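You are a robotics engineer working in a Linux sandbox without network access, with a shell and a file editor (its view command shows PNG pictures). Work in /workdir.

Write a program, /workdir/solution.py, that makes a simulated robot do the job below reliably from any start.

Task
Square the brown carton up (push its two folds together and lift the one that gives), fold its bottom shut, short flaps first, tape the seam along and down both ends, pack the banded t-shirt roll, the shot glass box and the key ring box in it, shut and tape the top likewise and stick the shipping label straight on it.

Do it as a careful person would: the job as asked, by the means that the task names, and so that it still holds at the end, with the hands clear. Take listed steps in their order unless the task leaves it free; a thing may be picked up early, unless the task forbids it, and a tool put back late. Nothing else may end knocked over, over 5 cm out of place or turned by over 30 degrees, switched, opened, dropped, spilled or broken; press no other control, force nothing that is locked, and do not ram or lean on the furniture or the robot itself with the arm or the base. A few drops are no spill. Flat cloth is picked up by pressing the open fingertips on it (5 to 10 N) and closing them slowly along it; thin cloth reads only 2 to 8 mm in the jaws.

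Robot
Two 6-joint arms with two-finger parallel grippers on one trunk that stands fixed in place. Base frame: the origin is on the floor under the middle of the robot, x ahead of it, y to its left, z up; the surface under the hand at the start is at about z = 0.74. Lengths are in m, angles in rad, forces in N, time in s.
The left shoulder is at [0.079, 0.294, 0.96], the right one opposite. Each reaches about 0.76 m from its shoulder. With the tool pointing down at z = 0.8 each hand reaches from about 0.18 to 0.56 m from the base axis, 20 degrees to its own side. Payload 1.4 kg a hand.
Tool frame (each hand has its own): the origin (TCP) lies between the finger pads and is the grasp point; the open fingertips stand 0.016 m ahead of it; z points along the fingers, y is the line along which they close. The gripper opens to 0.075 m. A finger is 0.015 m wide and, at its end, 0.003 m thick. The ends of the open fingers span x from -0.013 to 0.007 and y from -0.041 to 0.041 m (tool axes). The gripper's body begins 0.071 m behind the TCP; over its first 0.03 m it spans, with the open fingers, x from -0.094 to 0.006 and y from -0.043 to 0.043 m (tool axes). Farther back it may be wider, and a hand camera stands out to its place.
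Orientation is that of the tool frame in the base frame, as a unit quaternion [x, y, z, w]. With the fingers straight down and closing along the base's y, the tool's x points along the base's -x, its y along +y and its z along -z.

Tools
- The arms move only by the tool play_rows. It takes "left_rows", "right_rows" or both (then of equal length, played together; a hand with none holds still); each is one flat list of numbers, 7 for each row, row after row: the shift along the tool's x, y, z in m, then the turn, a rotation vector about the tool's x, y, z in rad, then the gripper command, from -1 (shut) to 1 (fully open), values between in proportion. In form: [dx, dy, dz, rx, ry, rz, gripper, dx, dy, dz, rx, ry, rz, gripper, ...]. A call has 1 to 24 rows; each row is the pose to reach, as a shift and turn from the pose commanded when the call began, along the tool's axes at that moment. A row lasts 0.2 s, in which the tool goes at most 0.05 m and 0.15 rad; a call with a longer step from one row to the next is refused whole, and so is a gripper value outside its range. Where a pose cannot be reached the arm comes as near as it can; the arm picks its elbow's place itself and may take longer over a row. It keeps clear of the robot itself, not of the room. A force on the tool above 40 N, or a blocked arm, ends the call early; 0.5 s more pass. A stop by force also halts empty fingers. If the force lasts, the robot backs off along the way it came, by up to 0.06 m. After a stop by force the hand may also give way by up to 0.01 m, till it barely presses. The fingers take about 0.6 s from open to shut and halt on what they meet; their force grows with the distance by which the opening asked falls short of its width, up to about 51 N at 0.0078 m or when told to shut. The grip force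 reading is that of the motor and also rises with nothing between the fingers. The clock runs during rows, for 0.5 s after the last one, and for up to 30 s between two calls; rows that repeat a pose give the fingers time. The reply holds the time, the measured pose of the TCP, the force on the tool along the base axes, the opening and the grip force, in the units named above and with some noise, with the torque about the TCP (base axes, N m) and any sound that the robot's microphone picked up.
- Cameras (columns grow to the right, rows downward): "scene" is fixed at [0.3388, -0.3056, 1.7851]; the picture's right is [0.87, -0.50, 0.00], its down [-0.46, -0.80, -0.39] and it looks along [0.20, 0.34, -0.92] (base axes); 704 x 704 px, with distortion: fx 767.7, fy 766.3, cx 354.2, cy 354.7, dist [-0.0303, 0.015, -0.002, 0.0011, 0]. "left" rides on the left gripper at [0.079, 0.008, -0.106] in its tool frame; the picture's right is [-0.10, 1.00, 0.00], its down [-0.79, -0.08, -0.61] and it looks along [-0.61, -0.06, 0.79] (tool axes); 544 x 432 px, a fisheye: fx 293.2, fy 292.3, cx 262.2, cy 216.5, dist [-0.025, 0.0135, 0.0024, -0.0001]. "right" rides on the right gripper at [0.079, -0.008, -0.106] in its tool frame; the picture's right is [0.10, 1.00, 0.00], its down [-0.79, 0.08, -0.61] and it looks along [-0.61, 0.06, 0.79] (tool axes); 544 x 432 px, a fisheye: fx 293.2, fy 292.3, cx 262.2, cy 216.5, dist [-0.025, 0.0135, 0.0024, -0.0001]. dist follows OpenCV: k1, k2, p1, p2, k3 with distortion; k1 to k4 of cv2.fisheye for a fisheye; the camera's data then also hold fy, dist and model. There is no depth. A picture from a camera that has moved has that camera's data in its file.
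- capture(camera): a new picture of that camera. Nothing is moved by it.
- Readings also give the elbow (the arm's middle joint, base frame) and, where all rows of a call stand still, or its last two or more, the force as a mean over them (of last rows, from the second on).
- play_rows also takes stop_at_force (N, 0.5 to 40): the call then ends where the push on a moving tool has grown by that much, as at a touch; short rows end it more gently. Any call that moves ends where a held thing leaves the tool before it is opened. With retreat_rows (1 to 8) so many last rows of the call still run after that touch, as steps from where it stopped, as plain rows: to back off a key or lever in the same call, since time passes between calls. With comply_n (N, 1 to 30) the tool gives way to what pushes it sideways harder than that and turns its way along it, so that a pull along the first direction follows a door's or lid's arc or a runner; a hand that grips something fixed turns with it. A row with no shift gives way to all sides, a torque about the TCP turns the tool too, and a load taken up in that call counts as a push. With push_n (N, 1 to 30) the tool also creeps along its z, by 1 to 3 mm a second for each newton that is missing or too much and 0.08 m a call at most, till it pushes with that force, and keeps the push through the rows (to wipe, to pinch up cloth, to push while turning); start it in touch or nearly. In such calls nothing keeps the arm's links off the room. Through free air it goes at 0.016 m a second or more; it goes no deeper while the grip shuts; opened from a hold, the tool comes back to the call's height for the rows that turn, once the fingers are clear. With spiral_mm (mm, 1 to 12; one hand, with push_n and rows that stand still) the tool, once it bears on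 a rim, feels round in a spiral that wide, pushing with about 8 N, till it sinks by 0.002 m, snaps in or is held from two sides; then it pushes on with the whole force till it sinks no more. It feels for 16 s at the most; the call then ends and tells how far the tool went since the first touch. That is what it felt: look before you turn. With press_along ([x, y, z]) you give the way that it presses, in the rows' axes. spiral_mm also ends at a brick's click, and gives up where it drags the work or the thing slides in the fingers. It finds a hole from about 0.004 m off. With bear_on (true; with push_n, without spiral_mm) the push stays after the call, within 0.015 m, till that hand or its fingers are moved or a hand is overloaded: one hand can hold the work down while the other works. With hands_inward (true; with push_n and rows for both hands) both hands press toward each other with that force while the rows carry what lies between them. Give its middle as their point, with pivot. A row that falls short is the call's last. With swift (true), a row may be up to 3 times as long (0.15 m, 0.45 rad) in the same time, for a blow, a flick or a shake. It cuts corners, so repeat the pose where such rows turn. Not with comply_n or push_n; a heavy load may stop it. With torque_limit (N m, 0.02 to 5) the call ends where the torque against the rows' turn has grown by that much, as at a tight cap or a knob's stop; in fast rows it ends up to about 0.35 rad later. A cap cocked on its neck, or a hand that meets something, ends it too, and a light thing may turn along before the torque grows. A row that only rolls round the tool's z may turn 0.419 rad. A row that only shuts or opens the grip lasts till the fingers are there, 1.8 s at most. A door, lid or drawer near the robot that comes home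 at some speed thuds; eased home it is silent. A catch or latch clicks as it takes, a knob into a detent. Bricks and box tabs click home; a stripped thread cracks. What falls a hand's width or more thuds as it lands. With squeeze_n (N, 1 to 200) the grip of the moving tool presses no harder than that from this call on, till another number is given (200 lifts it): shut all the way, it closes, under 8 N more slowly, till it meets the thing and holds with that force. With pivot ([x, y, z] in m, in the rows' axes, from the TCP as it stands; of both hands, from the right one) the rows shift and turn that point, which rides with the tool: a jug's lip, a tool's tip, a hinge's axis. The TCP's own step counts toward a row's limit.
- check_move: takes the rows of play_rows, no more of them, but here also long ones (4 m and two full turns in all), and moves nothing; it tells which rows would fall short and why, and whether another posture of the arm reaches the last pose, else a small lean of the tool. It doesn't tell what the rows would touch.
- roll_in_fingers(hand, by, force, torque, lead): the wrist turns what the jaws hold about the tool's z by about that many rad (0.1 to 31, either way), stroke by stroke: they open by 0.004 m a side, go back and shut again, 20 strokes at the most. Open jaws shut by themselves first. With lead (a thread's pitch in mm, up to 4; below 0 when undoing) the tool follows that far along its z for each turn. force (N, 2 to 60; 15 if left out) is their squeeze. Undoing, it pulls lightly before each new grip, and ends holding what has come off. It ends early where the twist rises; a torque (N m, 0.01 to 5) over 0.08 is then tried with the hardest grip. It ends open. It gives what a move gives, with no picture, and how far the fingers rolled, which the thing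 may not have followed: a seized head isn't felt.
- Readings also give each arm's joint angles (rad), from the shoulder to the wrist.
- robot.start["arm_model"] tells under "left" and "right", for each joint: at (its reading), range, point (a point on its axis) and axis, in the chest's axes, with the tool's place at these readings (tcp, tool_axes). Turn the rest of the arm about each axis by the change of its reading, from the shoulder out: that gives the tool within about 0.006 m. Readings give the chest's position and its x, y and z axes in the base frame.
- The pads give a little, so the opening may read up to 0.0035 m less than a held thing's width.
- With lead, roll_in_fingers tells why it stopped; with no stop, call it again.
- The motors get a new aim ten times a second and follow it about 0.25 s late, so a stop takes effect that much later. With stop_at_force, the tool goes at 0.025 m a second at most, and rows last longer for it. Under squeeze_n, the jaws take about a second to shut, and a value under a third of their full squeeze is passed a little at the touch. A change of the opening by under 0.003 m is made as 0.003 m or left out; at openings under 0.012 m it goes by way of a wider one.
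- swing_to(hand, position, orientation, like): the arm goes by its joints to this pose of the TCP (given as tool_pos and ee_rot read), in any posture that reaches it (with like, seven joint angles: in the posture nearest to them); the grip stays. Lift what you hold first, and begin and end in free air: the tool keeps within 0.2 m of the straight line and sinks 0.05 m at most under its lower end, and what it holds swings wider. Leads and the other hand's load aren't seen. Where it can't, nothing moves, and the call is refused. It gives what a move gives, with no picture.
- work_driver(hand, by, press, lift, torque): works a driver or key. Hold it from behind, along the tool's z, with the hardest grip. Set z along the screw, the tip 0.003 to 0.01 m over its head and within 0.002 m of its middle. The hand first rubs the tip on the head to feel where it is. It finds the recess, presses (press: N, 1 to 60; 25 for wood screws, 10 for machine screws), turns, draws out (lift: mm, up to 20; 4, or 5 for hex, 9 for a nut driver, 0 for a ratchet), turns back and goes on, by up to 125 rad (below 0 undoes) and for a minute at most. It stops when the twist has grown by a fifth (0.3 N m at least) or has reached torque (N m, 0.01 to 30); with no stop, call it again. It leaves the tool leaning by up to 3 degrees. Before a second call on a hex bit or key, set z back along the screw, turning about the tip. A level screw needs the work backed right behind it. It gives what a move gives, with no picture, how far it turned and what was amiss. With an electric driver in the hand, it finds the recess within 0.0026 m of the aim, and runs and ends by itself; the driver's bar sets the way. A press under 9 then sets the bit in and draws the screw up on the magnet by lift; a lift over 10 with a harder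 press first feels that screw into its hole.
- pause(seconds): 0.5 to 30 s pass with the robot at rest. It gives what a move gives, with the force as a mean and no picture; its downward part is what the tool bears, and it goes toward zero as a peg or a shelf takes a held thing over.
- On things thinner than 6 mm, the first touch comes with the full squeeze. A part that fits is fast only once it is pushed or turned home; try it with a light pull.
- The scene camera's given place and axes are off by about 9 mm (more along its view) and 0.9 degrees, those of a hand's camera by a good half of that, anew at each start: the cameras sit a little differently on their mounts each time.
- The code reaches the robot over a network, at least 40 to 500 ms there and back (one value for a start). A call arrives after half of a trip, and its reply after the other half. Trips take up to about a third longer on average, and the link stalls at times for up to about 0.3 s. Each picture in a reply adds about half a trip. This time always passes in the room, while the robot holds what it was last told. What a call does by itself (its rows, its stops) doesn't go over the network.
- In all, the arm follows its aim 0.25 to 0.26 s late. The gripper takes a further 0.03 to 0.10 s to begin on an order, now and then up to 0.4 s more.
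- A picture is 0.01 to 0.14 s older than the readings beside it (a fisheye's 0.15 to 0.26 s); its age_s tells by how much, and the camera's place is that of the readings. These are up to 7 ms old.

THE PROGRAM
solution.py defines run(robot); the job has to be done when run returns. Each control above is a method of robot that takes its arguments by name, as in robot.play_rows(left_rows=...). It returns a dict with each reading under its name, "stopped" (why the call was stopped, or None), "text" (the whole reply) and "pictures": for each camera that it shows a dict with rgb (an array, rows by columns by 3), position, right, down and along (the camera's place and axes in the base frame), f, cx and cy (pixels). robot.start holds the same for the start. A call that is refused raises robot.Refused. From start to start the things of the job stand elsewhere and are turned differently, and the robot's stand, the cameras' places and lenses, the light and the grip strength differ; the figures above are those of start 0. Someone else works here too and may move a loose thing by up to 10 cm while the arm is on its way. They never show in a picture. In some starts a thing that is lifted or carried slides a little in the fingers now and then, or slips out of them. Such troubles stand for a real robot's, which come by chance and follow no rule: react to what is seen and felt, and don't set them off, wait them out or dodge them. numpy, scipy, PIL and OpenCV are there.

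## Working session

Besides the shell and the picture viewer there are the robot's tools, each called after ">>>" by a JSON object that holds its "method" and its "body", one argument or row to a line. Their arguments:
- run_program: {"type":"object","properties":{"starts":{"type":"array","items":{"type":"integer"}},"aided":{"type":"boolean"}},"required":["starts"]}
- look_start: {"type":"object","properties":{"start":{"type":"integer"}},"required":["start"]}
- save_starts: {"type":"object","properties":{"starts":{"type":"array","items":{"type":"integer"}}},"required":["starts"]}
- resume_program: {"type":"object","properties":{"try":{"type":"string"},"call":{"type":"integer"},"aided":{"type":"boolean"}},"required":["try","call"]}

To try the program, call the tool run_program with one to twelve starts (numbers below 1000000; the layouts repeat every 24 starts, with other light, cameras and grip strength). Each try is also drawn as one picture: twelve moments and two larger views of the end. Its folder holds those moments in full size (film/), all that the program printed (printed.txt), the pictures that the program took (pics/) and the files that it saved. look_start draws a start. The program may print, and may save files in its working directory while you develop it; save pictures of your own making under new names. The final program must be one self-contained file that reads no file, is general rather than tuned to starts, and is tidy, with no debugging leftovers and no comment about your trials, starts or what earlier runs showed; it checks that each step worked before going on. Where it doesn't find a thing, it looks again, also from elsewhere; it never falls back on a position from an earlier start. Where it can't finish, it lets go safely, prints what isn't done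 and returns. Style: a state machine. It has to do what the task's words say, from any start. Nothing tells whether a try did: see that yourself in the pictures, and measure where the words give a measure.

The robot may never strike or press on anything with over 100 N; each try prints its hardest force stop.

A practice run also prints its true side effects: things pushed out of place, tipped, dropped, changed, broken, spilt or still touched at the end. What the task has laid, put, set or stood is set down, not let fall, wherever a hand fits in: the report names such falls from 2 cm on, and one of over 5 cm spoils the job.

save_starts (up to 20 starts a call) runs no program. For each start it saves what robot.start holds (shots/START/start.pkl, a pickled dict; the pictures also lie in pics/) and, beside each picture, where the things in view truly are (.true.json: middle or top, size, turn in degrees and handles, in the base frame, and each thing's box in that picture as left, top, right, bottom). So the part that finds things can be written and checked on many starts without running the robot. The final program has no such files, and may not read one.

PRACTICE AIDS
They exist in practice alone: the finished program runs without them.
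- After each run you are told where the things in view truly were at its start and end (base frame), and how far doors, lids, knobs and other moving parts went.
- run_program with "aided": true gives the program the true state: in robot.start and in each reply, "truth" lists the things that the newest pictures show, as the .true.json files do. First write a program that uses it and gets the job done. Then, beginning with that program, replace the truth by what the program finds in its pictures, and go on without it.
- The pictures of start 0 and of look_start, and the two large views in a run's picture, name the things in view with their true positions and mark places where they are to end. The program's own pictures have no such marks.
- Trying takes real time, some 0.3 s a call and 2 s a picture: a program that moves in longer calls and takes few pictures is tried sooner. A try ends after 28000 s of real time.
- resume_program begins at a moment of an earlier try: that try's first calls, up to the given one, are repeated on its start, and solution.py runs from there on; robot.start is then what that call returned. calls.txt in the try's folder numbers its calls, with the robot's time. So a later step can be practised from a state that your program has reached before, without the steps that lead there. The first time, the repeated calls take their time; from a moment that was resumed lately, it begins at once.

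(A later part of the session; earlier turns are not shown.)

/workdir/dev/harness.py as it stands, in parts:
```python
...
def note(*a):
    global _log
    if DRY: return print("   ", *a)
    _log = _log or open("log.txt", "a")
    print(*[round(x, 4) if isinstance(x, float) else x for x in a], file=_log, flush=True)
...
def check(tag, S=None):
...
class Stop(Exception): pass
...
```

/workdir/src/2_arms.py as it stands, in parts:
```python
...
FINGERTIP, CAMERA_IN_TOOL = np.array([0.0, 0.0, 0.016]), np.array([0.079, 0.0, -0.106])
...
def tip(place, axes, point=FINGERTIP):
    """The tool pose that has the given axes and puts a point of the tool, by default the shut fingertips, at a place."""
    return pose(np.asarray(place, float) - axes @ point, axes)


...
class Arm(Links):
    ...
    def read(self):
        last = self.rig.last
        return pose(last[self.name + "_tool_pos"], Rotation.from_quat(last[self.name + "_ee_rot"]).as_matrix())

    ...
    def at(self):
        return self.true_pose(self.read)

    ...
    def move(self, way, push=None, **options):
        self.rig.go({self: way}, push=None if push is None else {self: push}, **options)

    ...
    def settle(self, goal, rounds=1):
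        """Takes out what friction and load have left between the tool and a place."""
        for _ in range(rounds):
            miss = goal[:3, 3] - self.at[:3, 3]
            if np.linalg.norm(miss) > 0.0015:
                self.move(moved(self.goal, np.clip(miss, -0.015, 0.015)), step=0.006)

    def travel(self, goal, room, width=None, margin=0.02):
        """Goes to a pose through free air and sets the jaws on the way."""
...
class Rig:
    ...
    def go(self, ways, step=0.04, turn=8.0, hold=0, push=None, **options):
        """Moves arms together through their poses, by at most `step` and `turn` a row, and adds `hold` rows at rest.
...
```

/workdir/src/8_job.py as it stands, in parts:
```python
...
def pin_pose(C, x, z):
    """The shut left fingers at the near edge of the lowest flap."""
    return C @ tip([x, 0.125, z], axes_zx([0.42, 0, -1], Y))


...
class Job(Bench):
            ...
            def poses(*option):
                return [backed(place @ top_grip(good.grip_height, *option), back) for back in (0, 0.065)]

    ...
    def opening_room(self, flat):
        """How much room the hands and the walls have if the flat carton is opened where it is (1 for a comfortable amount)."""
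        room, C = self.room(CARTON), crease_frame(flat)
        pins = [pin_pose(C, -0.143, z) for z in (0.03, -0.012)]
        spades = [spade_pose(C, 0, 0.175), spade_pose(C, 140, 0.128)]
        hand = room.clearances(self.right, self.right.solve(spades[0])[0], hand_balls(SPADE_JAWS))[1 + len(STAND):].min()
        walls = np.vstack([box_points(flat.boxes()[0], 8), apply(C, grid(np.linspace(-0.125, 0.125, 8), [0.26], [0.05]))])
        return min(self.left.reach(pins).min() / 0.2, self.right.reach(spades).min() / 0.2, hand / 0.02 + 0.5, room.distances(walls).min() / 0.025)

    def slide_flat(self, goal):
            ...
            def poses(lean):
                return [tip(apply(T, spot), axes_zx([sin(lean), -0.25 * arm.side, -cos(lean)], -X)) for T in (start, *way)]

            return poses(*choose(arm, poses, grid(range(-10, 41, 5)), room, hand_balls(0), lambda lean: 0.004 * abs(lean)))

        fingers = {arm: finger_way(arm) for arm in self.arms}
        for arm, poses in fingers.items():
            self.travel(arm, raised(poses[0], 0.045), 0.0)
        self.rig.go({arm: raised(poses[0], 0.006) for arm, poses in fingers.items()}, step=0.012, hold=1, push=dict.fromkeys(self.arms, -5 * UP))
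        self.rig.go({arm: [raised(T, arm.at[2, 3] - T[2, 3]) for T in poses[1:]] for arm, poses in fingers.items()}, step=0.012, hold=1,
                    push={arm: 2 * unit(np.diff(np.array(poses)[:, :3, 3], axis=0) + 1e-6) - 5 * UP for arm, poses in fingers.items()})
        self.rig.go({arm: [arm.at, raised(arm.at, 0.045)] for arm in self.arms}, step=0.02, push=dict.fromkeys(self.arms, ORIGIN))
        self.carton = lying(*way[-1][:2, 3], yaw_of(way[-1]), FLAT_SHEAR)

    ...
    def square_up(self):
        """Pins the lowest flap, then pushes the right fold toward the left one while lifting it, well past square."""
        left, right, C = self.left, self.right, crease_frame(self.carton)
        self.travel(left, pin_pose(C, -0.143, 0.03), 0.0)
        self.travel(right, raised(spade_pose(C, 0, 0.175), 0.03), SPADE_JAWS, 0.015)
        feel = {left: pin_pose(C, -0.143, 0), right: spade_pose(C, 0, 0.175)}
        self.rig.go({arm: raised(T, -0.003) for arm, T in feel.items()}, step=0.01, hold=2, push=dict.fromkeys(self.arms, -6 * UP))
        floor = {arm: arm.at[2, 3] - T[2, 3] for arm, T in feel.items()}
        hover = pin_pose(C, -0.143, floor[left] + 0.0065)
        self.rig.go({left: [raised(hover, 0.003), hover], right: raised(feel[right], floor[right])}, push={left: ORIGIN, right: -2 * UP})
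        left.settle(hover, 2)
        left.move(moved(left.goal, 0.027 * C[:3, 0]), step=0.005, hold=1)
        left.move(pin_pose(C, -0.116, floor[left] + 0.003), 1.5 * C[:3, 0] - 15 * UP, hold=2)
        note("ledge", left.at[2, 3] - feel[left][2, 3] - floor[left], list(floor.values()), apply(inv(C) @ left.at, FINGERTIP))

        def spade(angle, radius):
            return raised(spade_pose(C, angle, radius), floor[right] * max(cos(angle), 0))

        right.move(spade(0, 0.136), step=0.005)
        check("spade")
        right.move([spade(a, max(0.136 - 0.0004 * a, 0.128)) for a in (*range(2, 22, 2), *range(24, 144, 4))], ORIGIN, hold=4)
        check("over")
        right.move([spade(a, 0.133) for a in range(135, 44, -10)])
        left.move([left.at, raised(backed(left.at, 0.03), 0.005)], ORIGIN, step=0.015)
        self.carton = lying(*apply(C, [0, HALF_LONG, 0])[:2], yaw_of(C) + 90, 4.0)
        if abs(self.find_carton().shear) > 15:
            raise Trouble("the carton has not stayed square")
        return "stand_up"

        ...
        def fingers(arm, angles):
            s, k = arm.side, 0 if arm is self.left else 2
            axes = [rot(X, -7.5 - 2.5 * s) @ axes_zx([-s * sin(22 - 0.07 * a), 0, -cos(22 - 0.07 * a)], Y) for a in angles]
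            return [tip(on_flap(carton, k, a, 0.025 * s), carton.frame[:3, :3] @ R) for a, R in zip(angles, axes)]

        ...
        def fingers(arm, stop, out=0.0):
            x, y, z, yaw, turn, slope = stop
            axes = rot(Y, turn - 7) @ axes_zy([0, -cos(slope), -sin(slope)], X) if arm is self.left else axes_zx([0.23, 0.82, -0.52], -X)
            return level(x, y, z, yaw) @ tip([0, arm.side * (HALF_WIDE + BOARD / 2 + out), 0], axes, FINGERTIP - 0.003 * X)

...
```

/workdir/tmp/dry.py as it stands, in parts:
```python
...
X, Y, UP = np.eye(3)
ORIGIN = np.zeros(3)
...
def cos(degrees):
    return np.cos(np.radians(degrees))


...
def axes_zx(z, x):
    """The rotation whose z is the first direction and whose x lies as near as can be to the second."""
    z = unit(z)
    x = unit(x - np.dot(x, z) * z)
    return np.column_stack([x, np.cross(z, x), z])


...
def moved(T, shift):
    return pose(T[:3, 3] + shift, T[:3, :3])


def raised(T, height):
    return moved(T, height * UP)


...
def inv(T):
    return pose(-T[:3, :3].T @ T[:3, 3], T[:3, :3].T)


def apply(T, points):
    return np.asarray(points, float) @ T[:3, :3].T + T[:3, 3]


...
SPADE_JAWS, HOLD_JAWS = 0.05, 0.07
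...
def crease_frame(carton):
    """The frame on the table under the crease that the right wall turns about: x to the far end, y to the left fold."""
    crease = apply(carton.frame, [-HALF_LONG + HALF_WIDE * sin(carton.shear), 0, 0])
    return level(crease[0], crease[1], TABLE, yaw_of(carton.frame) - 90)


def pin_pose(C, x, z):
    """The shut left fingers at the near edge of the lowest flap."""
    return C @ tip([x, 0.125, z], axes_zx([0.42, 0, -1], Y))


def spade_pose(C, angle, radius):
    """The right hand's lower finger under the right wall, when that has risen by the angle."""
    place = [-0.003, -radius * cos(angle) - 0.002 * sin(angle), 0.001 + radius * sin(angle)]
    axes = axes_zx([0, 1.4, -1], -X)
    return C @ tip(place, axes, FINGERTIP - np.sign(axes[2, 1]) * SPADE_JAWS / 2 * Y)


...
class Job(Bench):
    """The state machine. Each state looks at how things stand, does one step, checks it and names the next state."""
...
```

```bash
cd /workdir; ls dev dev/old 2>/dev/null | head -100; f=$(find . -name e9.py | head -1); cat $f; cat runs/023*/log.txt | cut -c1-220 | head -60
```

```text
dev:
build
cam.py
crop.py
dbg.py
dry
dryall
dryrun
e1.py
e10.py
e11.py
e12.py
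e13.py
e14.py
e15.py
e16.py
e17.py
e18.py
e19.py
e2.py
e20.py
e21.py
e22.py
e23.py
e24.py
e25.py
e26.py
e27.py
e28.py
e29.py
e3.py
e30.py
e31.py
e32.py
e33.py
e34.py
e35.py
e36.py
e37.py
e38.py
e39.py
e4.py
e40.py
e41.py
e42.py
e43.py
e44.py
e5.py
e6.py
e7.py
e8.py
e9.py
flaps.py
gun.py
harness.py
kin.py
last
lib.py
mk.sh
mont.py
off.py
plan.py
rig.py
show
steps.py
x_arm.py
def flat_pose(g, tag=""):
    """frame on the table: origin under the front/right crease's middle, x toward the top end, y toward the left fold"""
    t = tr(g, tag)["inside"]; a = np.radians(t["yaw"] + 90); R = rot(UP, a)
    return pose(np.array([t["top"][0], t["top"][1], 0.74]) + R @ [0.044, -0.105, 0], R)
def finger(p, R, gap):
    y = np.sign(-R[2, 1]) * gap / 2
    return pose(np.array(p) - R @ [0, y, 0.016], R)
def park(g, hand, t, spot, yaw):
    best = None
    for flip in (0, np.pi):
        for lean in (0, 0.3, -0.3, 0.6, -0.6):
            H = pose([0, 0, -0.002], rot(UP, flip) @ rot([0, 1, 0], lean) @ axes_zx([0, 0, -1], [-1, 0, 0]))
            A = pose([*t["centre"][:2], max(t["centre"][2], 0.763)], rot(UP, np.radians(t["yaw"]))) @ H
            for f2 in (0, np.pi):
                B = pose([*spot, A[2, 3] + 0.002], rot(UP, yaw + f2)) @ H
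                r = min(0.4, *(solve(hand, moved(T, [0, 0, dz]))[1] for T in (A, B, blend(A, B, 0.5)) for dz in (0, 0.08))) - 0.2 * abs(lean) - 0.02 * gap(A, B)[1]
                if best is None or r > best[0]: best = (r, A, B)
    r, A, B = best; up = [0, 0, 0.08]
    g.go(**{hand: [moved(A, [0, 0, 0.14]), moved(A, up), A]}, jaws={hand: 0.075})
    g.go(jaws={hand: 0}, hold=5, squeeze_n=15); log("held", g.opening(hand))
    g.go(**{hand: [moved(A, up), moved(B, up), B]}); g.go(jaws={hand: 0.075}, hold=3, squeeze_n=200); g.go(**{hand: moved(B, [0, 0, 0.14])})
def prepare(g):
    T = truth(g.last)
    park(g, "right", T["key ring box"], [0.25, -0.42], 0); park(g, "right", T["shot glass box"], [0.25, -0.34], 0); park(g, "left", T["banded t-shirt roll"], [0.27, 0.385], 0)
    C = flat_pose(g); D = pose([0.41, 0.01, 0.74])
    RL = axes_zx([0.1, -0.2, -1], [-1, 0, 0]); RR = axes_zx([0.1, 0.3, -1], [-1, 0, 0])
    def hands(C, h): return dict(left=C @ tip([0, 0.16, h], RL), right=C @ tip([0, -0.08, h], RR))
    g.go(**hands(C, 0.1), jaws={"left": 0, "right": 0}); g.go(**hands(C, 0.025)); g.go(**hands(C, 0.0), step=0.008); s1(g, "press")
    g.go(**hands(D, 0.0), step=0.01); s1(g, "drag")
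    g.go(left=moved(g.at("left"), [0, 0, 0.004]), right=moved(g.at("right"), [0, 0, 0.004])); g.go(**hands(D, 0.08))
    C = flat_pose(g); log(C[:3, 3]); ck(g, "std", C)
    return C
def run(robot):
    g = dev_rig(robot)
    C = g.obj if RESUME else prepare(g)
    W = 0.05
    RL = axes_zx([0.42, 0, -1], [0, 1, 0]); RR = axes_zx([0.0, 1.4, -1], [-1, 0, 0])
    L = C @ tip([-0.125 - 0.015, 0.125, 0.0], RL); R = C @ finger([-0.01, -0.15 - 0.02, 0.002], RR, W)
    g.go(left=[moved(L, [0, 0, 0.06]), moved(L, [0, 0, 0.02])], right=[moved(R, [0, 0, 0.08]), moved(R, [0, 0, 0.02])], jaws={"right": W})
    g.go(left=moved(L, [0, 0, -0.010]), right=R, step=0.01); s1(g, "table")
    L[2, 3] = g.at("left")[2, 3] + 0.006
    g.go(left=moved(L, [0, 0, 0.004])); s1(g, "hover"); g.go(left=moved(L, [0.023, 0, 0]), step=0.005); s1(g, "slid")
    g.go(left=moved(L, [0.023, 0, -0.03]), step=0.005); s1(g, "pin")
    C = flat_pose(g)
    def arc(a, r, z=0.0):
        a = np.radians(a)
        return C @ finger([-0.01, -r * np.cos(a) - 0.002 * np.sin(a), 0.001 + z + r * np.sin(a)], RR, W)
    g.go(right=arc(0, 0.138), step=0.005); s1(g, "under"); ck(g, "a", C)
    g.go(right=[arc(a, 0.138 - 0.0004 * a) for a in range(2, 21, 2)]); s1(g); tr(g, "20")
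    g.go(right=[arc(a, 0.13) for a in range(22, 66, 3)]); s1(g); tr(g, "65")
    g.go(right=[arc(a, 0.13) for a in range(60, 19, -5)]); s1(g); C = flat_pose(g, "20"); ck(g, "b", C)
    RF = axes_zx([0, -0.55, -1], [0, -1, 0.])
    F = C @ tip([0, 0.21 + 0.025, 0.01], RF)
    g.go(left=[moved(g.at("left"), [-0.01, 0, 0.03]), moved(g.at("left"), [-0.04, 0.04, 0.08])]); log("fold", solve("left", F)[:2])
    C = flat_pose(g, "free")
    F = C @ tip([0, 0.21 + 0.025, 0.01], axes_zx([0, -0.5, -1], [-1, 0, 0.]))
    g.go(left=[moved(F, [-0.1, 0.03, 0.1]), moved(F, [0, 0.02, 0.06]), moved(F, [0, 0, -0.008])]); g.go(left=moved(F, [0, -0.022, -0.008]), step=0.01); s1(g, "stop"); ck(g, "c", C)
    g.go(right=[arc(a, 0.125) for a in range(25, 116, 5)]); s1(g); tr(g, "115"); ck(g, "d", C)
    g.go(left=[moved(F, [0, 0.04, 0.02]), moved(F, [-0.1, 0.12, 0.12])]); tr(g, "left off")
    g.go(right=[arc(a, 0.125, -0.01) for a in range(120, 161, 5)]); s1(g); tr(g, "160")
    g.go(right=[arc(a, 0.13) for a in range(155, 59, -5)]); s1(g); tr(g, "back")
held 0.0491
held 0.0445
held 0.0538
 t=44 frontB=0 leftB=0 leftT=0 leftwall=2 | front None | in ([0.418, 0.173, 0.818], -88.0)
press l [0.46  0.234 0.765] e[2 2 9] F[0 1 5] | r [ 0.47  -0.014  0.769] e[ 3  1 13] F[ 1 -1  5] 
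drag l [0.428 0.181 0.763] e[20  8  7] F[1 2 3] | r [ 0.426 -0.061  0.769] e[18 13 14] F[4 2 3] 
 t=56 backB=0 backT=0 backwall=178 frontB=0 frontT=0 leftB=0 leftT=0 leftwall=2 rightB=0 rightT=-0 rightwall=2 | front None | in ([0.391, 0.134, 0.818], -92.0)
[0.4313 0.0275 0.74  ]
table l [0.289 0.157 0.749] e[ 0 -1  4] F[-3  1  7] | r [ 0.415 -0.14   0.773] e[-1  1  1] F[-2 -1  1] 
hover l [0.288 0.159 0.758] e[-2  1 -1] F[ 1 -1 -1] | r [ 0.415 -0.14   0.773] e[-1  0  1] F[-2  0  1] 
slid l [0.311 0.159 0.755] e[-2  1  0] F[-2  1  1] | r [ 0.415 -0.14   0.773] e[-1  0  1] F[-2  0  1] 
pin l [0.326 0.157 0.749] e[14  0 24] F[-11   3  24] | r [ 0.415 -0.14   0.773] e[-1  0  1] F[-1  0  1] 
 t=67 backB=0 backT=0 backwall=178 frontB=-0 leftB=0 leftT=0 leftwall=2 rightB=-0 rightT=-0 rightwall=2 | front None | in ([0.409, 0.133, 0.818], -93.0)
under l [0.327 0.157 0.749] e[14  0 24] F[-7  1 20] | r [ 0.429 -0.114  0.772] e[-1 -5  2] F[-1 -3  1] 
 l [0.328 0.157 0.748] e[16  0 24] F[-7  1 18] | r [ 0.434 -0.107  0.802] e[  3 -12 -13] F[ 2 -3 -3] 
20 t=73 backB=0 backT=0 backwall=167 frontB=-0 leftB=0 leftT=0 leftwall=13 rightB=-0 rightT=-0 rightwall=13 | front None | in ([0.411, 0.135, 0.819], -92.0)
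 l [0.33  0.157 0.748] e[18  0 23] F[-6  1 17] | r [ 0.436 -0.04   0.878] e[ 1 -9 -9] F[ 8 -2 -2] 
65 t=78 backB=0 backT=0 backwall=125 frontB=-0 frontT=0 leftB=0 leftT=0 leftwall=55 rightB=-0 rightT=-0 rightwall=55 | front None | in ([0.413, 0.136, 0.819], -91.0)
 l [0.33  0.157 0.748] e[18  0 23] F[-6  2 16] | r [ 0.433 -0.093  0.817] e[2 2 2] F[0 1 2] 
20 t=81 backB=0 backT=0 backwall=158 frontB=-0 frontT=0 leftB=0 leftT=0 leftwall=22 rightB=-0 rightT=-0 rightwall=22 | front None | in ([0.414, 0.136, 0.818], -91.0)
fold (array([-0.2238,  0.9072,  1.5945,  0.7705,  1.0838,  1.2971]), np.float64(0.7619408045720872))
free t=83 backB=0 backT=0 backwall=158 frontB=-0 leftB=0 leftwall=22 rightB=-0 rightT=-0 rightwall=22 | front None | in ([0.413, 0.136, 0.819], -91.0)
stop l [0.462 0.257 0.757] e[2 6 1] F[1 1 0] | r [ 0.433 -0.093  0.817] e[2 2 2] F[ 0  1 -1] 
 l [0.464 0.272 0.756] e[ 4 22  0] F[2 6 4] | r [0.463 0.04  0.91 ] e[ 17 -43  26] F[ -2 -21  11] 
115 t=95 backB=0 backT=0 backwall=149 frontB=-0 frontT=0 leftB=0 leftT=0 leftwall=31 rightB=-0 rightT=-0 rightwall=31 | front None | in ([0.425, 0.197, 0.855], -87.0)
   >> stopped in row 4 (right hand): the held thing left the tool; the commanded pose is now the measured one
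left off t=97 backB=0 backT=0 backwall=152 frontB=-0 frontT=0 leftB=0 leftT=1 leftwall=28 rightB=-0 rightT=-0 rightwall=28 | front None | in ([0.417, 0.256, 0.845], -93.0)
 l [0.454 0.359 0.782] e[ 1 30 -5] F[0 8 2] | r [0.46  0.122 0.82 ] e[ 12 -26  16] F[ -7 -18   7] 
160 t=101 backB=0 backT=0 backwall=154 frontB=-0 frontT=-0 leftB=0 leftT=1 leftwall=26 rightB=-0 rightT=-0 rightwall=26 | front None | in ([0.427, 0.291, 0.825], -89.0)
   >> stopped in row 4 (right hand): the held thing left the tool; the commanded pose is now the measured one
 l [0.453 0.36  0.783] e[ 1 31 -5] F[-1  0  0] | r [0.451 0.118 0.845] e[0 0 0] F[0 0 0] stopped in row 4 (right hand): the held thing left the tool; the commanded pose 
back t=103 backB=0 backT=0 backwall=159 frontB=-0 frontT=-0 leftB=0 leftT=1 leftwall=21 rightB=-0 rightT=-0 rightwall=21 | front None | in ([0.424, 0.297, 0.836], -91.0)
```

```bash
cd /workdir; mkdir -p x; cat > x/a1.py <<'E'
def _sq(self):
    left, right, C = self.left, self.right, crease_frame(self.carton)
    self.travel(left, pin_pose(C, -0.143, 0.03), 0.0)
    self.travel(right, raised(spade_pose(C, 0, 0.175), 0.03), SPADE_JAWS, 0.015)
    feel = {left: pin_pose(C, -0.143, 0), right: spade_pose(C, 0, 0.175)}
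    note("feel", [T[:3, 3] for T in feel.values()])
    for dz in (0.008, 0.004, 0.002, 0, -0.002, -0.004, -0.006, -0.008, -0.012, -0.004, 0.0, 0.002):
        self.rig.go({arm: raised(T, dz) for arm, T in feel.items()}, step=0.01, hold=1)
    for r in (0.175, 0.17, 0.165):
        right.move(raised(spade_pose(C, 0, r), -0.004), step=0.005)
    for r in (0.16, 0.155, 0.15, 0.145, 0.14, 0.135):
        right.move(raised(spade_pose(C, 0, r), -0.004), step=0.005)
    check("x"); raise Stop()
Job.square_up = _sq
E
dev/build 71:102 MAX_TROUBLES=0 x/a1.py
```

```text
resume 071_start14 call 102 ck_0102_square_up.pkl
```

>>> {"method": "resume_program", "body": {
  "try": "071_start14",
  "call": 102,
  "aided": true
}}

```text
start 14: the program ran to its end; ended at 259 s after 24 calls; force stops 0; side effects: carton right is still touched; picture: runs/073_start14/film.png
truly, at the start (base frame, m): banded t-shirt roll middle [0.453, 0.375, 0.76], turned 15.0 degrees; brown carton inside top [0.418, 0.173, 0.818], turned -88.0 degrees; shot glass box middle [0.525, -0.192, 0.762], turned -73.0 degrees; key ring box middle [0.381, -0.274, 0.753], turned 40.0 degrees; shipping label middle [0.641, -0.197, 0.815], turned -86.0 degrees; brown carton left bottom flap middle [0.377, 0.202, 0.748], turned to 0.0 degrees (shut 90.0, open 0.0); brown carton front bottom flap middle [0.374, 0.172, 0.742], turned to 0.0 degrees (shut 90.0, open 0.0); brown carton left wall middle [0.462, 0.205, 0.748], turned to 2.0 degrees (shut 90.0, open 0.0); silicone wrap middle [0.472, -0.398, 0.772], turned -90.0 degrees; silicone wrap middle [0.472, -0.315, 0.772], turned -90.0 degrees; brown carton back bottom flap middle [0.38, 0.022, 0.751], turned to 0.0 degrees (shut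 90.0, open 0.0); brown carton left top flap middle [0.547, 0.208, 0.748], turned to 0.0 degrees (shut 90.0, open 0.0); brown carton front top flap middle [0.552, 0.178, 0.742], turned to 0.0 degrees (shut 90.0, open 0.0); brown carton right bottom flap middle [0.385, -0.008, 0.744], turned to -0.0 degrees (shut 90.0, open 0.0); brown carton back wall middle [0.468, 0.025, 0.751], turned to 178.0 degrees (shut 90.0, open 0.0); silicone wrap middle [0.555, -0.398, 0.772], turned -90.0 degrees
truly, at the end (base frame, m): banded t-shirt roll middle [0.307, 0.339, 0.76], turned 0.0 degrees; brown carton inside top [0.457, 0.172, 0.819], turned -113.0 degrees; shot glass box middle [0.263, -0.32, 0.762], turned 150.0 degrees; key ring box middle [0.345, -0.398, 0.753], turned 45.0 degrees; shipping label middle [0.641, -0.197, 0.815], turned -86.0 degrees; brown carton front bottom flap middle [0.416, 0.19, 0.742], turned to 0.1 degrees (shut 90.0, open 0.0); brown carton left bottom flap middle [0.431, 0.216, 0.748], turned to 0.0 degrees (shut 90.0, open 0.0); brown carton right wall middle [0.427, -0.011, 0.744], turned to 2.0 degrees (shut 90.0, open 0.0); brown carton back wall middle [0.439, 0.017, 0.751], turned to 178.0 degrees (shut 90.0, open 0.0); brown carton right bottom flap middle [0.349, 0.023, 0.744], turned to 0.0 degrees (shut 90.0, open 0.0); brown carton right top flap middle [0.505, -0.044, 0.744], turned to 0.0 degrees (shut 90.0, open 0.0); brown carton back bottom flap middle [0.357, 0.052, 0.751], turned to 0.0 degrees (shut 90.0, open 0.0); brown carton back top flap middle [0.521, -0.018, 0.751], turned to 0.0 degrees (shut 90.0, open 0.0); brown carton left wall middle [0.509, 0.183, 0.748], turned to 2.0 degrees (shut 90.0, open 0.0); brown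 carton left top flap middle [0.587, 0.149, 0.748], turned to 0.0 degrees (shut 90.0, open 0.0); brown carton front top flap middle [0.579, 0.12, 0.742], turned to 0.0 degrees (shut 90.0, open 0.0)
truly, parts that move: brown carton left bottom flap turns from 90 (shut) to 0 (open) degrees: 0 at the start, 0 to 0 on the way, 0 at the end; brown carton front bottom flap turns from 90 (shut) to 0 (open) degrees: 0 at the start, 0 to 0.1 on the way, 0.1 at the end; brown carton left wall turns from 90 (shut) to 0 (open) degrees: 2 at the start, 2 to 2 on the way, 2 at the end; brown carton back bottom flap turns from 90 (shut) to 0 (open) degrees: 0 at the start, 0 to 0 on the way, 0 at the end; brown carton left top flap turns from 90 (shut) to 0 (open) degrees: 0 at the start, 0 to 0 on the way, 0 at the end; brown carton front top flap turns from 90 (shut) to 0 (open) degrees: 0 at the start, 0 to 0 on the way, 0 at the end; brown carton right bottom flap turns from 90 (shut) to 0 (open) degrees: -0 at the start, -0 to -0 on the way, 0 at the end; brown carton back wall turns from 90 (shut) to 0 (open) degrees: 178 at the start, 178 to 178 on the way, 178 at the end
```

```bash
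cd /workdir; R=$(dev/last); cut -c1-75 $R/moves.txt | sort -s -k4,4; cat $R/log.txt | cut -c1-200
```

```text
#103 square_up None l 17 at [367 223 786] F [ 1 -1  1] q [ 0.36  0.28  0.  
#105 square_up None l 4 at [366 223 764] F [0 1 1] q [ 0.36  0.37  0.    2.
#106 square_up None l 2 at [367 223 761] F [0 0 1] q [ 0.36  0.39  0.    2.
#107 square_up None l 2 at [366 223 758] F [0 0 1] q [ 0.36  0.4   0.    2.
#108 square_up None l 2 at [366 223 756] F [1 0 1] q [ 0.36  0.4   0.    2.
#109 square_up None l 2 at [366 223 754] F [0 0 1] q [ 0.36  0.42  0.    2.
#110 square_up None l 2 at [366 223 754] F [-1  0  4] q [ 0.36  0.42  0.   
#111 square_up None l 2 at [366 223 754] F [-4  1 10] q [ 0.36  0.42  0.   
#112 square_up None l 2 at [366 223 754] F [-6  1 12] q [ 0.36  0.42  0.   
#113 square_up None l 2 at [366 223 753] F [-10   1  19] q [ 0.36  0.42  0.
#114 square_up None l 2 at [366 223 754] F [-3  0  5] q [ 0.36  0.42  0.   
#115 square_up None l 2 at [365 224 754] F [-1  0 -1] q [ 0.36  0.42  0.   
#116 square_up None l 2 at [364 225 755] F [-1  0 -2] q [ 0.36  0.41  0.   
#104 square_up None r 11 at [ 385 -110  800] F [1 1 1] q [ 0.16  0.56  0.  
#105 square_up None r 4 at [ 382 -111  780] F [-1  0  1] q [ 0.16  0.63  0.
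#106 square_up None r 2 at [ 381 -111  776] F [ 0 -1  0] q [ 0.16  0.65  0.
#107 square_up None r 2 at [ 381 -111  774] F [-2  0  3] q [ 0.16  0.66  0.
#108 square_up None r 2 at [ 381 -110  772] F [-1  0  1] q [ 0.16  0.67  0.
#109 square_up None r 2 at [ 381 -111  770] F [0 0 2] q [ 0.16  0.68  0.   
#110 square_up None r 2 at [ 381 -111  770] F [-1 -1  4] q [ 0.16  0.68  0.
#111 square_up None r 2 at [ 381 -110  770] F [-1  0  3] q [ 0.16  0.68  0.
#112 square_up None r 2 at [ 381 -110  770] F [-2 -2  4] q [ 0.16  0.68  0.
#113 square_up None r 2 at [ 381 -110  769] F [-3 -4  6] q [ 0.15  0.7   0.
#114 square_up None r 2 at [ 381 -110  770] F [-1 -2  2] q [ 0.15  0.69  0.
#115 square_up None r 2 at [ 380 -109  771] F [ 0  0 -2] q [ 0.16  0.68  0.
#116 square_up None r 2 at [ 381 -109  773] F [0 0 0] q [ 0.16  0.67  0.   
#117 square_up None r 2 at [ 381 -109  770] F [ 0 -2  2] q [ 0.16  0.69  0.
#118 square_up None r 1 at [ 382 -108  770] F [-2 -3  3] q [ 0.16  0.69  0.
#119 square_up None r 1 at [ 385 -105  770] F [-2 -3  3] q [ 0.17  0.69  0.
#120 square_up None r 1 at [ 386 -101  770] F [-3 -3  6] q [ 0.18  0.69  0.
#121 square_up None r 1 at [387 -96 770] F [-2 -3  4] q [ 0.2   0.7   0.   
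#122 square_up None r 1 at [389 -89 770] F [-2 -2  4] q [ 0.22  0.7   0.   
#123 square_up None r 1 at [391 -86 770] F [-4 -4  5] q [ 0.22  0.71  0.   
#124 square_up None r 1 at [394 -76 770] F [-2 -2  3] q [ 0.25  0.72  0.   
#125 square_up None r 1 at [397 -73 770] F [-4 -3  4] q [ 0.26  0.72  0.   
== square_up #102 t=223
feel [array([0.365, 0.223, 0.755]), array([ 0.381, -0.109,  0.771])]
  check x #126 c [0.468 0.086 0.746] yaw 66.9 up -0.00 shear 88 flaps [0. 0. 0. 0.] 
== END square_up #126 t=258
```

```bash
cd /workdir; python - <<'E'
p='src/8_job.py'; s=open(p).read()
a=s.index('        self.travel(left, pin_pose(C, -0.143, 0.03), 0.0)'); b=s.index('        check("over")')
s=s[:a]+'''        feel = {left: pin_pose(C, -0.139, 0), right: spade_pose(C, 0, 0.172)}
        for arm, jaws in zip(self.arms, (0.0, SPADE_JAWS)):
            self.travel(arm, raised(feel[arm], 0.025), jaws, 0.015)
        self.rig.go({arm: raised(T, -0.007) for arm, T in feel.items()}, step=0.005, hold=1)
        floor = {arm: arm.at[2, 3] - T[2, 3] for arm, T in feel.items()}
        hover = {left: raised(feel[left], floor[left] + 0.0065), right: raised(feel[right], floor[right] + 0.002)}
        self.rig.go(hover, step=0.005)
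        for arm, T in hover.items():
            arm.settle(T, 2)
        slid = moved(left.goal, 0.017 * C[:3, 0])
        ledge = moved(slid, 0.003 * C[:3, 0] - 0.005 * UP)
        left.move([slid, ledge, ledge], [ORIGIN, ORIGIN, 4 * C[:3, 0] - 15 * UP], step=0.003, hold=1)
        note("ledge", left.at[2, 3] - feel[left][2, 3] - floor[left], list(floor.values()), apply(inv(C) @ left.at, FINGERTIP))

        def spade(angle):
            return raised(spade_pose(C, angle, max(0.136 - 0.0004 * angle, 0.128)), (floor[right] + 0.001) * max(cos(angle), 0))

        right.move(spade(0), step=0.004)
        check("spade")
        right.move([spade(a) for a in range(2, 25, 2)])
        note("lag", right.at[:3, 3] - right.goal[:3, 3])
        check("lifted")
        right.move([spade(a) for a in range(28, 144, 4)], hold=4)
'''+s[b:]
s=s.replace("right.move([spade(a, 0.133) for a in range(135, 44, -10)])","right.move([spade(a) for a in range(135, 44, -10)])")
s=s.replace('''        self.rig.go({arm: raised(poses[0], 0.006) for arm, poses in fingers.items()}, step=0.012, hold=1, push=dict.fromkeys(self.arms, -5 * UP))
''','''        self.rig.go({arm: [raised(poses[0], 0.006)] * 2 for arm, poses in fingers.items()}, step=0.008, hold=1,
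                    push=dict.fromkeys(self.arms, [ORIGIN, -5 * UP]))
''')
s=s.replace("pins = [pin_pose(C, -0.143, z) for z in (0.03, -0.012)]","pins = [pin_pose(C, -0.139, z) for z in (0.03, -0.012)]")
open(p,'w').write(s)
E
dev/build 71:102 MAX_TROUBLES=0
```

```text
resume 071_start14 call 102 ck_0102_square_up.pkl
```

>>> {"method": "resume_program", "body": {
  "try": "071_start14",
  "call": 102,
  "aided": true
}}

```text
start 14: the program ran to its end; ended at 265 s after 18 calls; force stops 0; side effects: none; picture: runs/074_start14/film.png
truly, at the start (base frame, m): banded t-shirt roll middle [0.453, 0.375, 0.76], turned 15.0 degrees; brown carton inside top [0.418, 0.173, 0.818], turned -88.0 degrees; shot glass box middle [0.525, -0.192, 0.762], turned -73.0 degrees; key ring box middle [0.381, -0.274, 0.753], turned 40.0 degrees; shipping label middle [0.641, -0.197, 0.815], turned -86.0 degrees; brown carton left bottom flap middle [0.377, 0.202, 0.748], turned to 0.0 degrees (shut 90.0, open 0.0); brown carton front bottom flap middle [0.374, 0.172, 0.742], turned to 0.0 degrees (shut 90.0, open 0.0); brown carton left wall middle [0.462, 0.205, 0.748], turned to 2.0 degrees (shut 90.0, open 0.0); silicone wrap middle [0.472, -0.398, 0.772], turned -90.0 degrees; silicone wrap middle [0.472, -0.315, 0.772], turned -90.0 degrees; brown carton back bottom flap middle [0.38, 0.022, 0.751], turned to 0.0 degrees (shut 90.0, open 0.0); brown carton left top flap middle [0.547, 0.208, 0.748], turned to 0.0 degrees (shut 90.0, open 0.0); brown carton front top flap middle [0.552, 0.178, 0.742], turned to 0.0 degrees (shut 90.0, open 0.0); brown carton right bottom flap middle [0.385, -0.008, 0.744], turned to -0.0 degrees (shut 90.0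, open 0.0); brown carton back wall middle [0.468, 0.025, 0.751], turned to 178.0 degrees (shut 90.0, open 0.0); silicone wrap middle [0.555, -0.398, 0.772], turned -90.0 degrees
truly, at the end (base frame, m): banded t-shirt roll middle [0.307, 0.339, 0.76], turned 0.0 degrees; brown carton inside top [0.507, 0.27, 0.819], turned -111.0 degrees; shot glass box middle [0.263, -0.32, 0.762], turned 150.0 degrees; key ring box middle [0.345, -0.398, 0.753], turned 45.0 degrees; shipping label middle [0.641, -0.197, 0.815], turned -86.0 degrees; brown carton back bottom flap middle [0.412, 0.146, 0.751], turned to 0.7 degrees (shut 90.0, open 0.0); brown carton front bottom flap middle [0.465, 0.286, 0.742], turned to 0.7 degrees (shut 90.0, open 0.0); brown carton right bottom flap middle [0.405, 0.117, 0.744], turned to -0.2 degrees (shut 90.0, open 0.0); brown carton left bottom flap middle [0.48, 0.313, 0.749], turned to -0.7 degrees (shut 90.0, open 0.0); brown carton back wall middle [0.495, 0.114, 0.751], turned to 178.0 degrees (shut 90.0, open 0.0); brown carton right wall middle [0.484, 0.086, 0.744], turned to 2.0 degrees (shut 90.0, open 0.0); brown carton left wall middle [0.559, 0.283, 0.748], turned to 2.0 degrees (shut 90.0, open 0.0); brown carton right top flap middle [0.563, 0.056, 0.744], turned to 0.1 degrees (shut 90.0, open 0.0); brown carton back top flap middle [0.578, 0.083, 0.751], turned to 0.3 degrees (shut 90.0, open 0.0); brown carton front top flap middle [0.631, 0.223, 0.742], turned to 0.1 degrees (shut 90.0, open 0.0); brown carton left top flap middle [0.638, 0.252, 0.748], turned to 0.3 degrees (shut 90.0, open 0.0)
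truly, parts that move: brown carton left bottom flap turns from 90 (shut) to 0 (open) degrees: 0 at the start, -1.1 to 0.7 on the way, -0.7 at the end; brown carton front bottom flap turns from 90 (shut) to 0 (open) degrees: 0 at the start, -0.1 to 1.1 on the way, 0.7 at the end; brown carton left wall turns from 90 (shut) to 0 (open) degrees: 2 at the start, 2 to 2 on the way, 2 at the end; brown carton back bottom flap turns from 90 (shut) to 0 (open) degrees: 0 at the start, 0 to 1.5 on the way, 0.7 at the end; brown carton left top flap turns from 90 (shut) to 0 (open) degrees: 0 at the start, 0 to 0.3 on the way, 0.3 at the end; brown carton front top flap turns from 90 (shut) to 0 (open) degrees: 0 at the start, 0 to 0.1 on the way, 0.1 at the end; brown carton right bottom flap turns from 90 (shut) to 0 (open) degrees: -0 at the start, -1.4 to -0 on the way, -0.2 at the end; brown carton back wall turns from 90 (shut) to 0 (open) degrees: 178 at the start, 178 to 178 on the way, 178 at the end
```

```bash
cd /workdir; R=$(dev/last); cut -c1-65 $R/moves.txt | head -22; cat $R/log.txt | cut -c1-200
```

```text
#103 square_up 1346 l 17 at [371 221 781] F [1 0 2] q [ 0.36  0.3
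#104 square_up 1346 r 11 at [ 385 -108  793] F [-4  1  3] q [ 0.1
#105 square_up 1347 l 8 at [369 223 754] F [-8  1 13] q [ 0.36  0
#105 square_up 1347 r 8 at [ 382 -107  770] F [-4 -3  5] q [ 0.16
#106 square_up 1350 l 3 at [368 223 759] F [-2  0 -5] q [ 0.36  0
#106 square_up 1350 r 3 at [ 382 -107  771] F [ 0  0 -4] q [ 0.16
#107 square_up 1352 l 1 at [368 222 760] F [-3  1  0] q [ 0.36  0
#108 square_up 1352 r 1 at [ 381 -106  771] F [ 0 -1 -3] q [ 0.17
#109 square_up 1355 l 15 at [388 213 761] F [-8  1 23] q [ 0.37  
#110 square_up 1361 r 9 at [393 -81 770] F [-4 -6  5] q [ 0.24  0
#112 square_up 1363 r 12 at [395 -77 794] F [-1 -5 -4] q [ 0.28  
#114 square_up 1366 r 17 at [451  51 896] F [-6 -4  1] q [ 0.51  
#115 square_up 1366 r 16 at [486 135 851] F [-3 -4  0] q [ 0.62  
#117 square_up 1368 r 10 at [414 -33 859] F [4 2 0] q [ 0.35  0.4
#118 square_up 1369 l 9 at [378 223 787] F [ 2 -1 -2] q [ 0.35  0
== square_up #102 t=223
ledge 0.0075 [np.float64(-0.0010141894198052448), np.float64(-0.0008159727013072882)] [-0.118  0.125  0.006]
  check spade #111 c [0.469 0.074 0.747] yaw 65.5 up -0.00 shear 88 flaps [ 1. -0.  0.  0.] 
lag [-0.009 -0.021 -0.029]
  check lifted #113 c [0.468 0.076 0.772] yaw 66.1 up -0.20 shear 88 flaps [ 1. -0.  0.  0.] 
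  check over #116 c [0.538 0.227 0.805] yaw 70.7 up -0.00 shear 88 flaps [-1.  1. -1.  2.] 
  #119 scene find_carton true: c [0.522 0.185 0.746] yaw 69.1 up 0.00 shear 88 flaps [0. 0. 0. 0.]
** TROUBLE square_up #119 the carton has not stayed square ['square_up:1372']
  check trouble #120 c [0.522 0.185 0.746] yaw 69.1 up -0.00 shear 88 flaps [-1.  1. -0.  1.] 
== END square_up #120 t=264
```

```bash
cd /workdir; python - <<'E'
p='src/8_job.py'; s=open(p).read()
s=s.replace("floor[left] + 0.0065","floor[left] + 0.004")
s=s.replace("return C @ tip([x, 0.125, z], axes_zx([0.42, 0, -1], Y))","return C @ tip([x, 0.105, z], axes_zx([0.42, 0, -1], Y))")
s=s.replace('''        slid = moved(left.goal, 0.017 * C[:3, 0])
        ledge = moved(slid, 0.003 * C[:3, 0] - 0.005 * UP)
        left.move([slid, ledge, ledge], [ORIGIN, ORIGIN, 4 * C[:3, 0] - 15 * UP], step=0.003, hold=1)
''','''        left.move(moved(left.goal, 0.018 * C[:3, 0]), step=0.003)
        note("slid", left.at[2, 3] - feel[left][2, 3] - floor[left])
        ledge = moved(left.goal, 0.003 * C[:3, 0] - 0.005 * UP)
        left.move([ledge, ledge], [ORIGIN, 4 * C[:3, 0] - 12 * UP], step=0.003, hold=1)
''')
open(p,'w').write(s)
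E
dev/build 71:102 MAX_TROUBLES=0
```

```text
resume 071_start14 call 102 ck_0102_square_up.pkl
```

>>> {"method": "resume_program", "body": {
  "try": "071_start14",
  "call": 102,
  "aided": true
}}

```text
start 14: the program ran to its end; ended at 252 s after 13 calls; force stops 1, the hardest at 40 N; side effects: none; picture: runs/075_start14/film.png
truly, at the start (base frame, m): banded t-shirt roll middle [0.453, 0.375, 0.76], turned 15.0 degrees; brown carton inside top [0.418, 0.173, 0.818], turned -88.0 degrees; shot glass box middle [0.525, -0.192, 0.762], turned -73.0 degrees; key ring box middle [0.381, -0.274, 0.753], turned 40.0 degrees; shipping label middle [0.641, -0.197, 0.815], turned -86.0 degrees; brown carton left bottom flap middle [0.377, 0.202, 0.748], turned to 0.0 degrees (shut 90.0, open 0.0); brown carton front bottom flap middle [0.374, 0.172, 0.742], turned to 0.0 degrees (shut 90.0, open 0.0); brown carton left wall middle [0.462, 0.205, 0.748], turned to 2.0 degrees (shut 90.0, open 0.0); silicone wrap middle [0.472, -0.398, 0.772], turned -90.0 degrees; silicone wrap middle [0.472, -0.315, 0.772], turned -90.0 degrees; brown carton back bottom flap middle [0.38, 0.022, 0.751], turned to 0.0 degrees (shut 90.0, open 0.0); brown carton left top flap middle [0.547, 0.208, 0.748], turned to 0.0 degrees (shut 90.0, open 0.0); brown carton front top flap middle [0.552, 0.178, 0.742], turned to 0.0 degrees (shut 90.0, open 0.0); brown carton right bottom flap middle [0.385, -0.008, 0.744], turned to -0.0 degrees (shut 90.0, open 0.0); brown carton back wall middle [0.468, 0.025, 0.751], turned to 178.0 degrees (shut 90.0, open 0.0); silicone wrap middle [0.555, -0.398, 0.772], turned -90.0 degrees
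truly, at the end (base frame, m): banded t-shirt roll middle [0.307, 0.339, 0.76], turned 0.0 degrees; brown carton inside top [0.491, 0.185, 0.818], turned -113.0 degrees; shot glass box middle [0.263, -0.32, 0.762], turned 150.0 degrees; key ring box middle [0.345, -0.398, 0.753], turned 45.0 degrees; shipping label middle [0.641, -0.197, 0.815], turned -86.0 degrees; brown carton front bottom flap middle [0.45, 0.203, 0.742], turned to 0.1 degrees (shut 90.0, open 0.0); brown carton left bottom flap middle [0.466, 0.229, 0.748], turned to 0.2 degrees (shut 90.0, open 0.0); brown carton right wall middle [0.462, 0.002, 0.744], turned to 2.0 degrees (shut 90.0, open 0.0); brown carton back bottom flap middle [0.392, 0.065, 0.751], turned to 0.3 degrees (shut 90.0, open 0.0); brown carton right bottom flap middle [0.383, 0.035, 0.744], turned to 0.0 degrees (shut 90.0, open 0.0); brown carton back wall middle [0.473, 0.03, 0.751], turned to 178.0 degrees (shut 90.0, open 0.0); brown carton left wall middle [0.544, 0.196, 0.748], turned to 2.0 degrees (shut 90.0, open 0.0); brown carton back top flap middle [0.555, -0.005, 0.751], turned to 0.2 degrees (shut 90.0, open 0.0); brown carton front top flap middle [0.614, 0.133, 0.742], turned to -0.0 degrees (shut 90.0, open 0.0); brown carton left top flap middle [0.622, 0.162, 0.748], turned to 0.3 degrees (shut 90.0, open 0.0); silicone wrap middle [0.472, -0.315, 0.772], turned -90.0 degrees
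truly, parts that move: brown carton left bottom flap turns from 90 (shut) to 0 (open) degrees: 0 at the start, 0 to 0.4 on the way, 0.2 at the end; brown carton front bottom flap turns from 90 (shut) to 0 (open) degrees: 0 at the start, -0.1 to 0.1 on the way, 0.1 at the end; brown carton left wall turns from 90 (shut) to 0 (open) degrees: 2 at the start, 2 to 14.4 on the way, 2 at the end; brown carton back bottom flap turns from 90 (shut) to 0 (open) degrees: 0 at the start, 0 to 0.3 on the way, 0.3 at the end; brown carton left top flap turns from 90 (shut) to 0 (open) degrees: 0 at the start, 0 to 0.3 on the way, 0.3 at the end; brown carton front top flap turns from 90 (shut) to 0 (open) degrees: 0 at the start, 0 to 0 on the way, -0 at the end; brown carton right bottom flap turns from 90 (shut) to 0 (open) degrees: -0 at the start, -0 to -0 on the way, 0 at the end; brown carton back wall turns from 90 (shut) to 0 (open) degrees: 178 at the start, 165.6 to 178 on the way, 178 at the end
```

```bash
cd /workdir; R=$(dev/last); cut -c1-65 $R/moves.txt | head -18; cat $R/log.txt | cut -c1-200
```

```text
#103 square_up 1346 l 17 at [362 202 781] F [1 0 2] q [ 0.44  0.3
#104 square_up 1346 r 11 at [ 386 -107  795] F [ 0 -1  1] q [ 0.1
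#105 square_up 1347 l 8 at [362 203 754] F [-4  1 10] q [ 0.43  0
#105 square_up 1347 r 8 at [ 382 -108  770] F [-2 -3  6] q [ 0.16
#106 square_up 1350 l 3 at [360 203 757] F [ 0  0 -6] q [ 0.44  0
#106 square_up 1350 r 3 at [ 381 -107  771] F [ 0  0 -2] q [ 0.16
#107 square_up 1352 r 1 at [ 382 -106  771] F [-1  0 -1] q [ 0.17
#108 square_up 1353 l 6 at [375 197 758] F [-2  1  1] q [ 0.44  0
#109 square_up 1356 l 8 at [378 195 756] F [-6  1 16] q [ 0.43  0
#110 square_up 1362 r 9 at [395 -80 770] F [-3 -4  3] q [ 0.24  0
#112 square_up 1364 r 12 at [397 -68 805] F [-1 -2 -3] q [ 0.29  
#114 square_up 1367 r 17 at [415 -56 838] F [1 0 1] q [ 0.32  0.4
== square_up #102 t=223
slid 0.0038
ledge 0.0018 [np.float64(-0.0005975951263919033), np.float64(-0.000818008083301347)] [-0.12   0.105  0.001]
  check spade #111 c [0.469 0.075 0.747] yaw 66.1 up -0.00 shear 87 flaps [ 0. -0.  0.  0.] 
lag [-0.007 -0.011 -0.018]
  check lifted #113 c [0.47  0.078 0.771] yaw 66.6 up -0.07 shear 76 flaps [ 0. -0.  0.  0.] 
   >> #114 stopped in row 7 (left hand): the force on the tool passed its limit at 40 N (the readings are from after the stop); the commanded
** TROUBLE square_up #114 stopped in row 7 (left hand): the force on the tool passed its limit at 40 N (the readings are from after the stop); the commanded pose is now the measured one ['square_up:13
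  check trouble #115 c [0.503 0.099 0.746] yaw 67.0 up -0.00 shear 88 flaps [0. 0. 0. 0.] 
== END square_up #115 t=251
```

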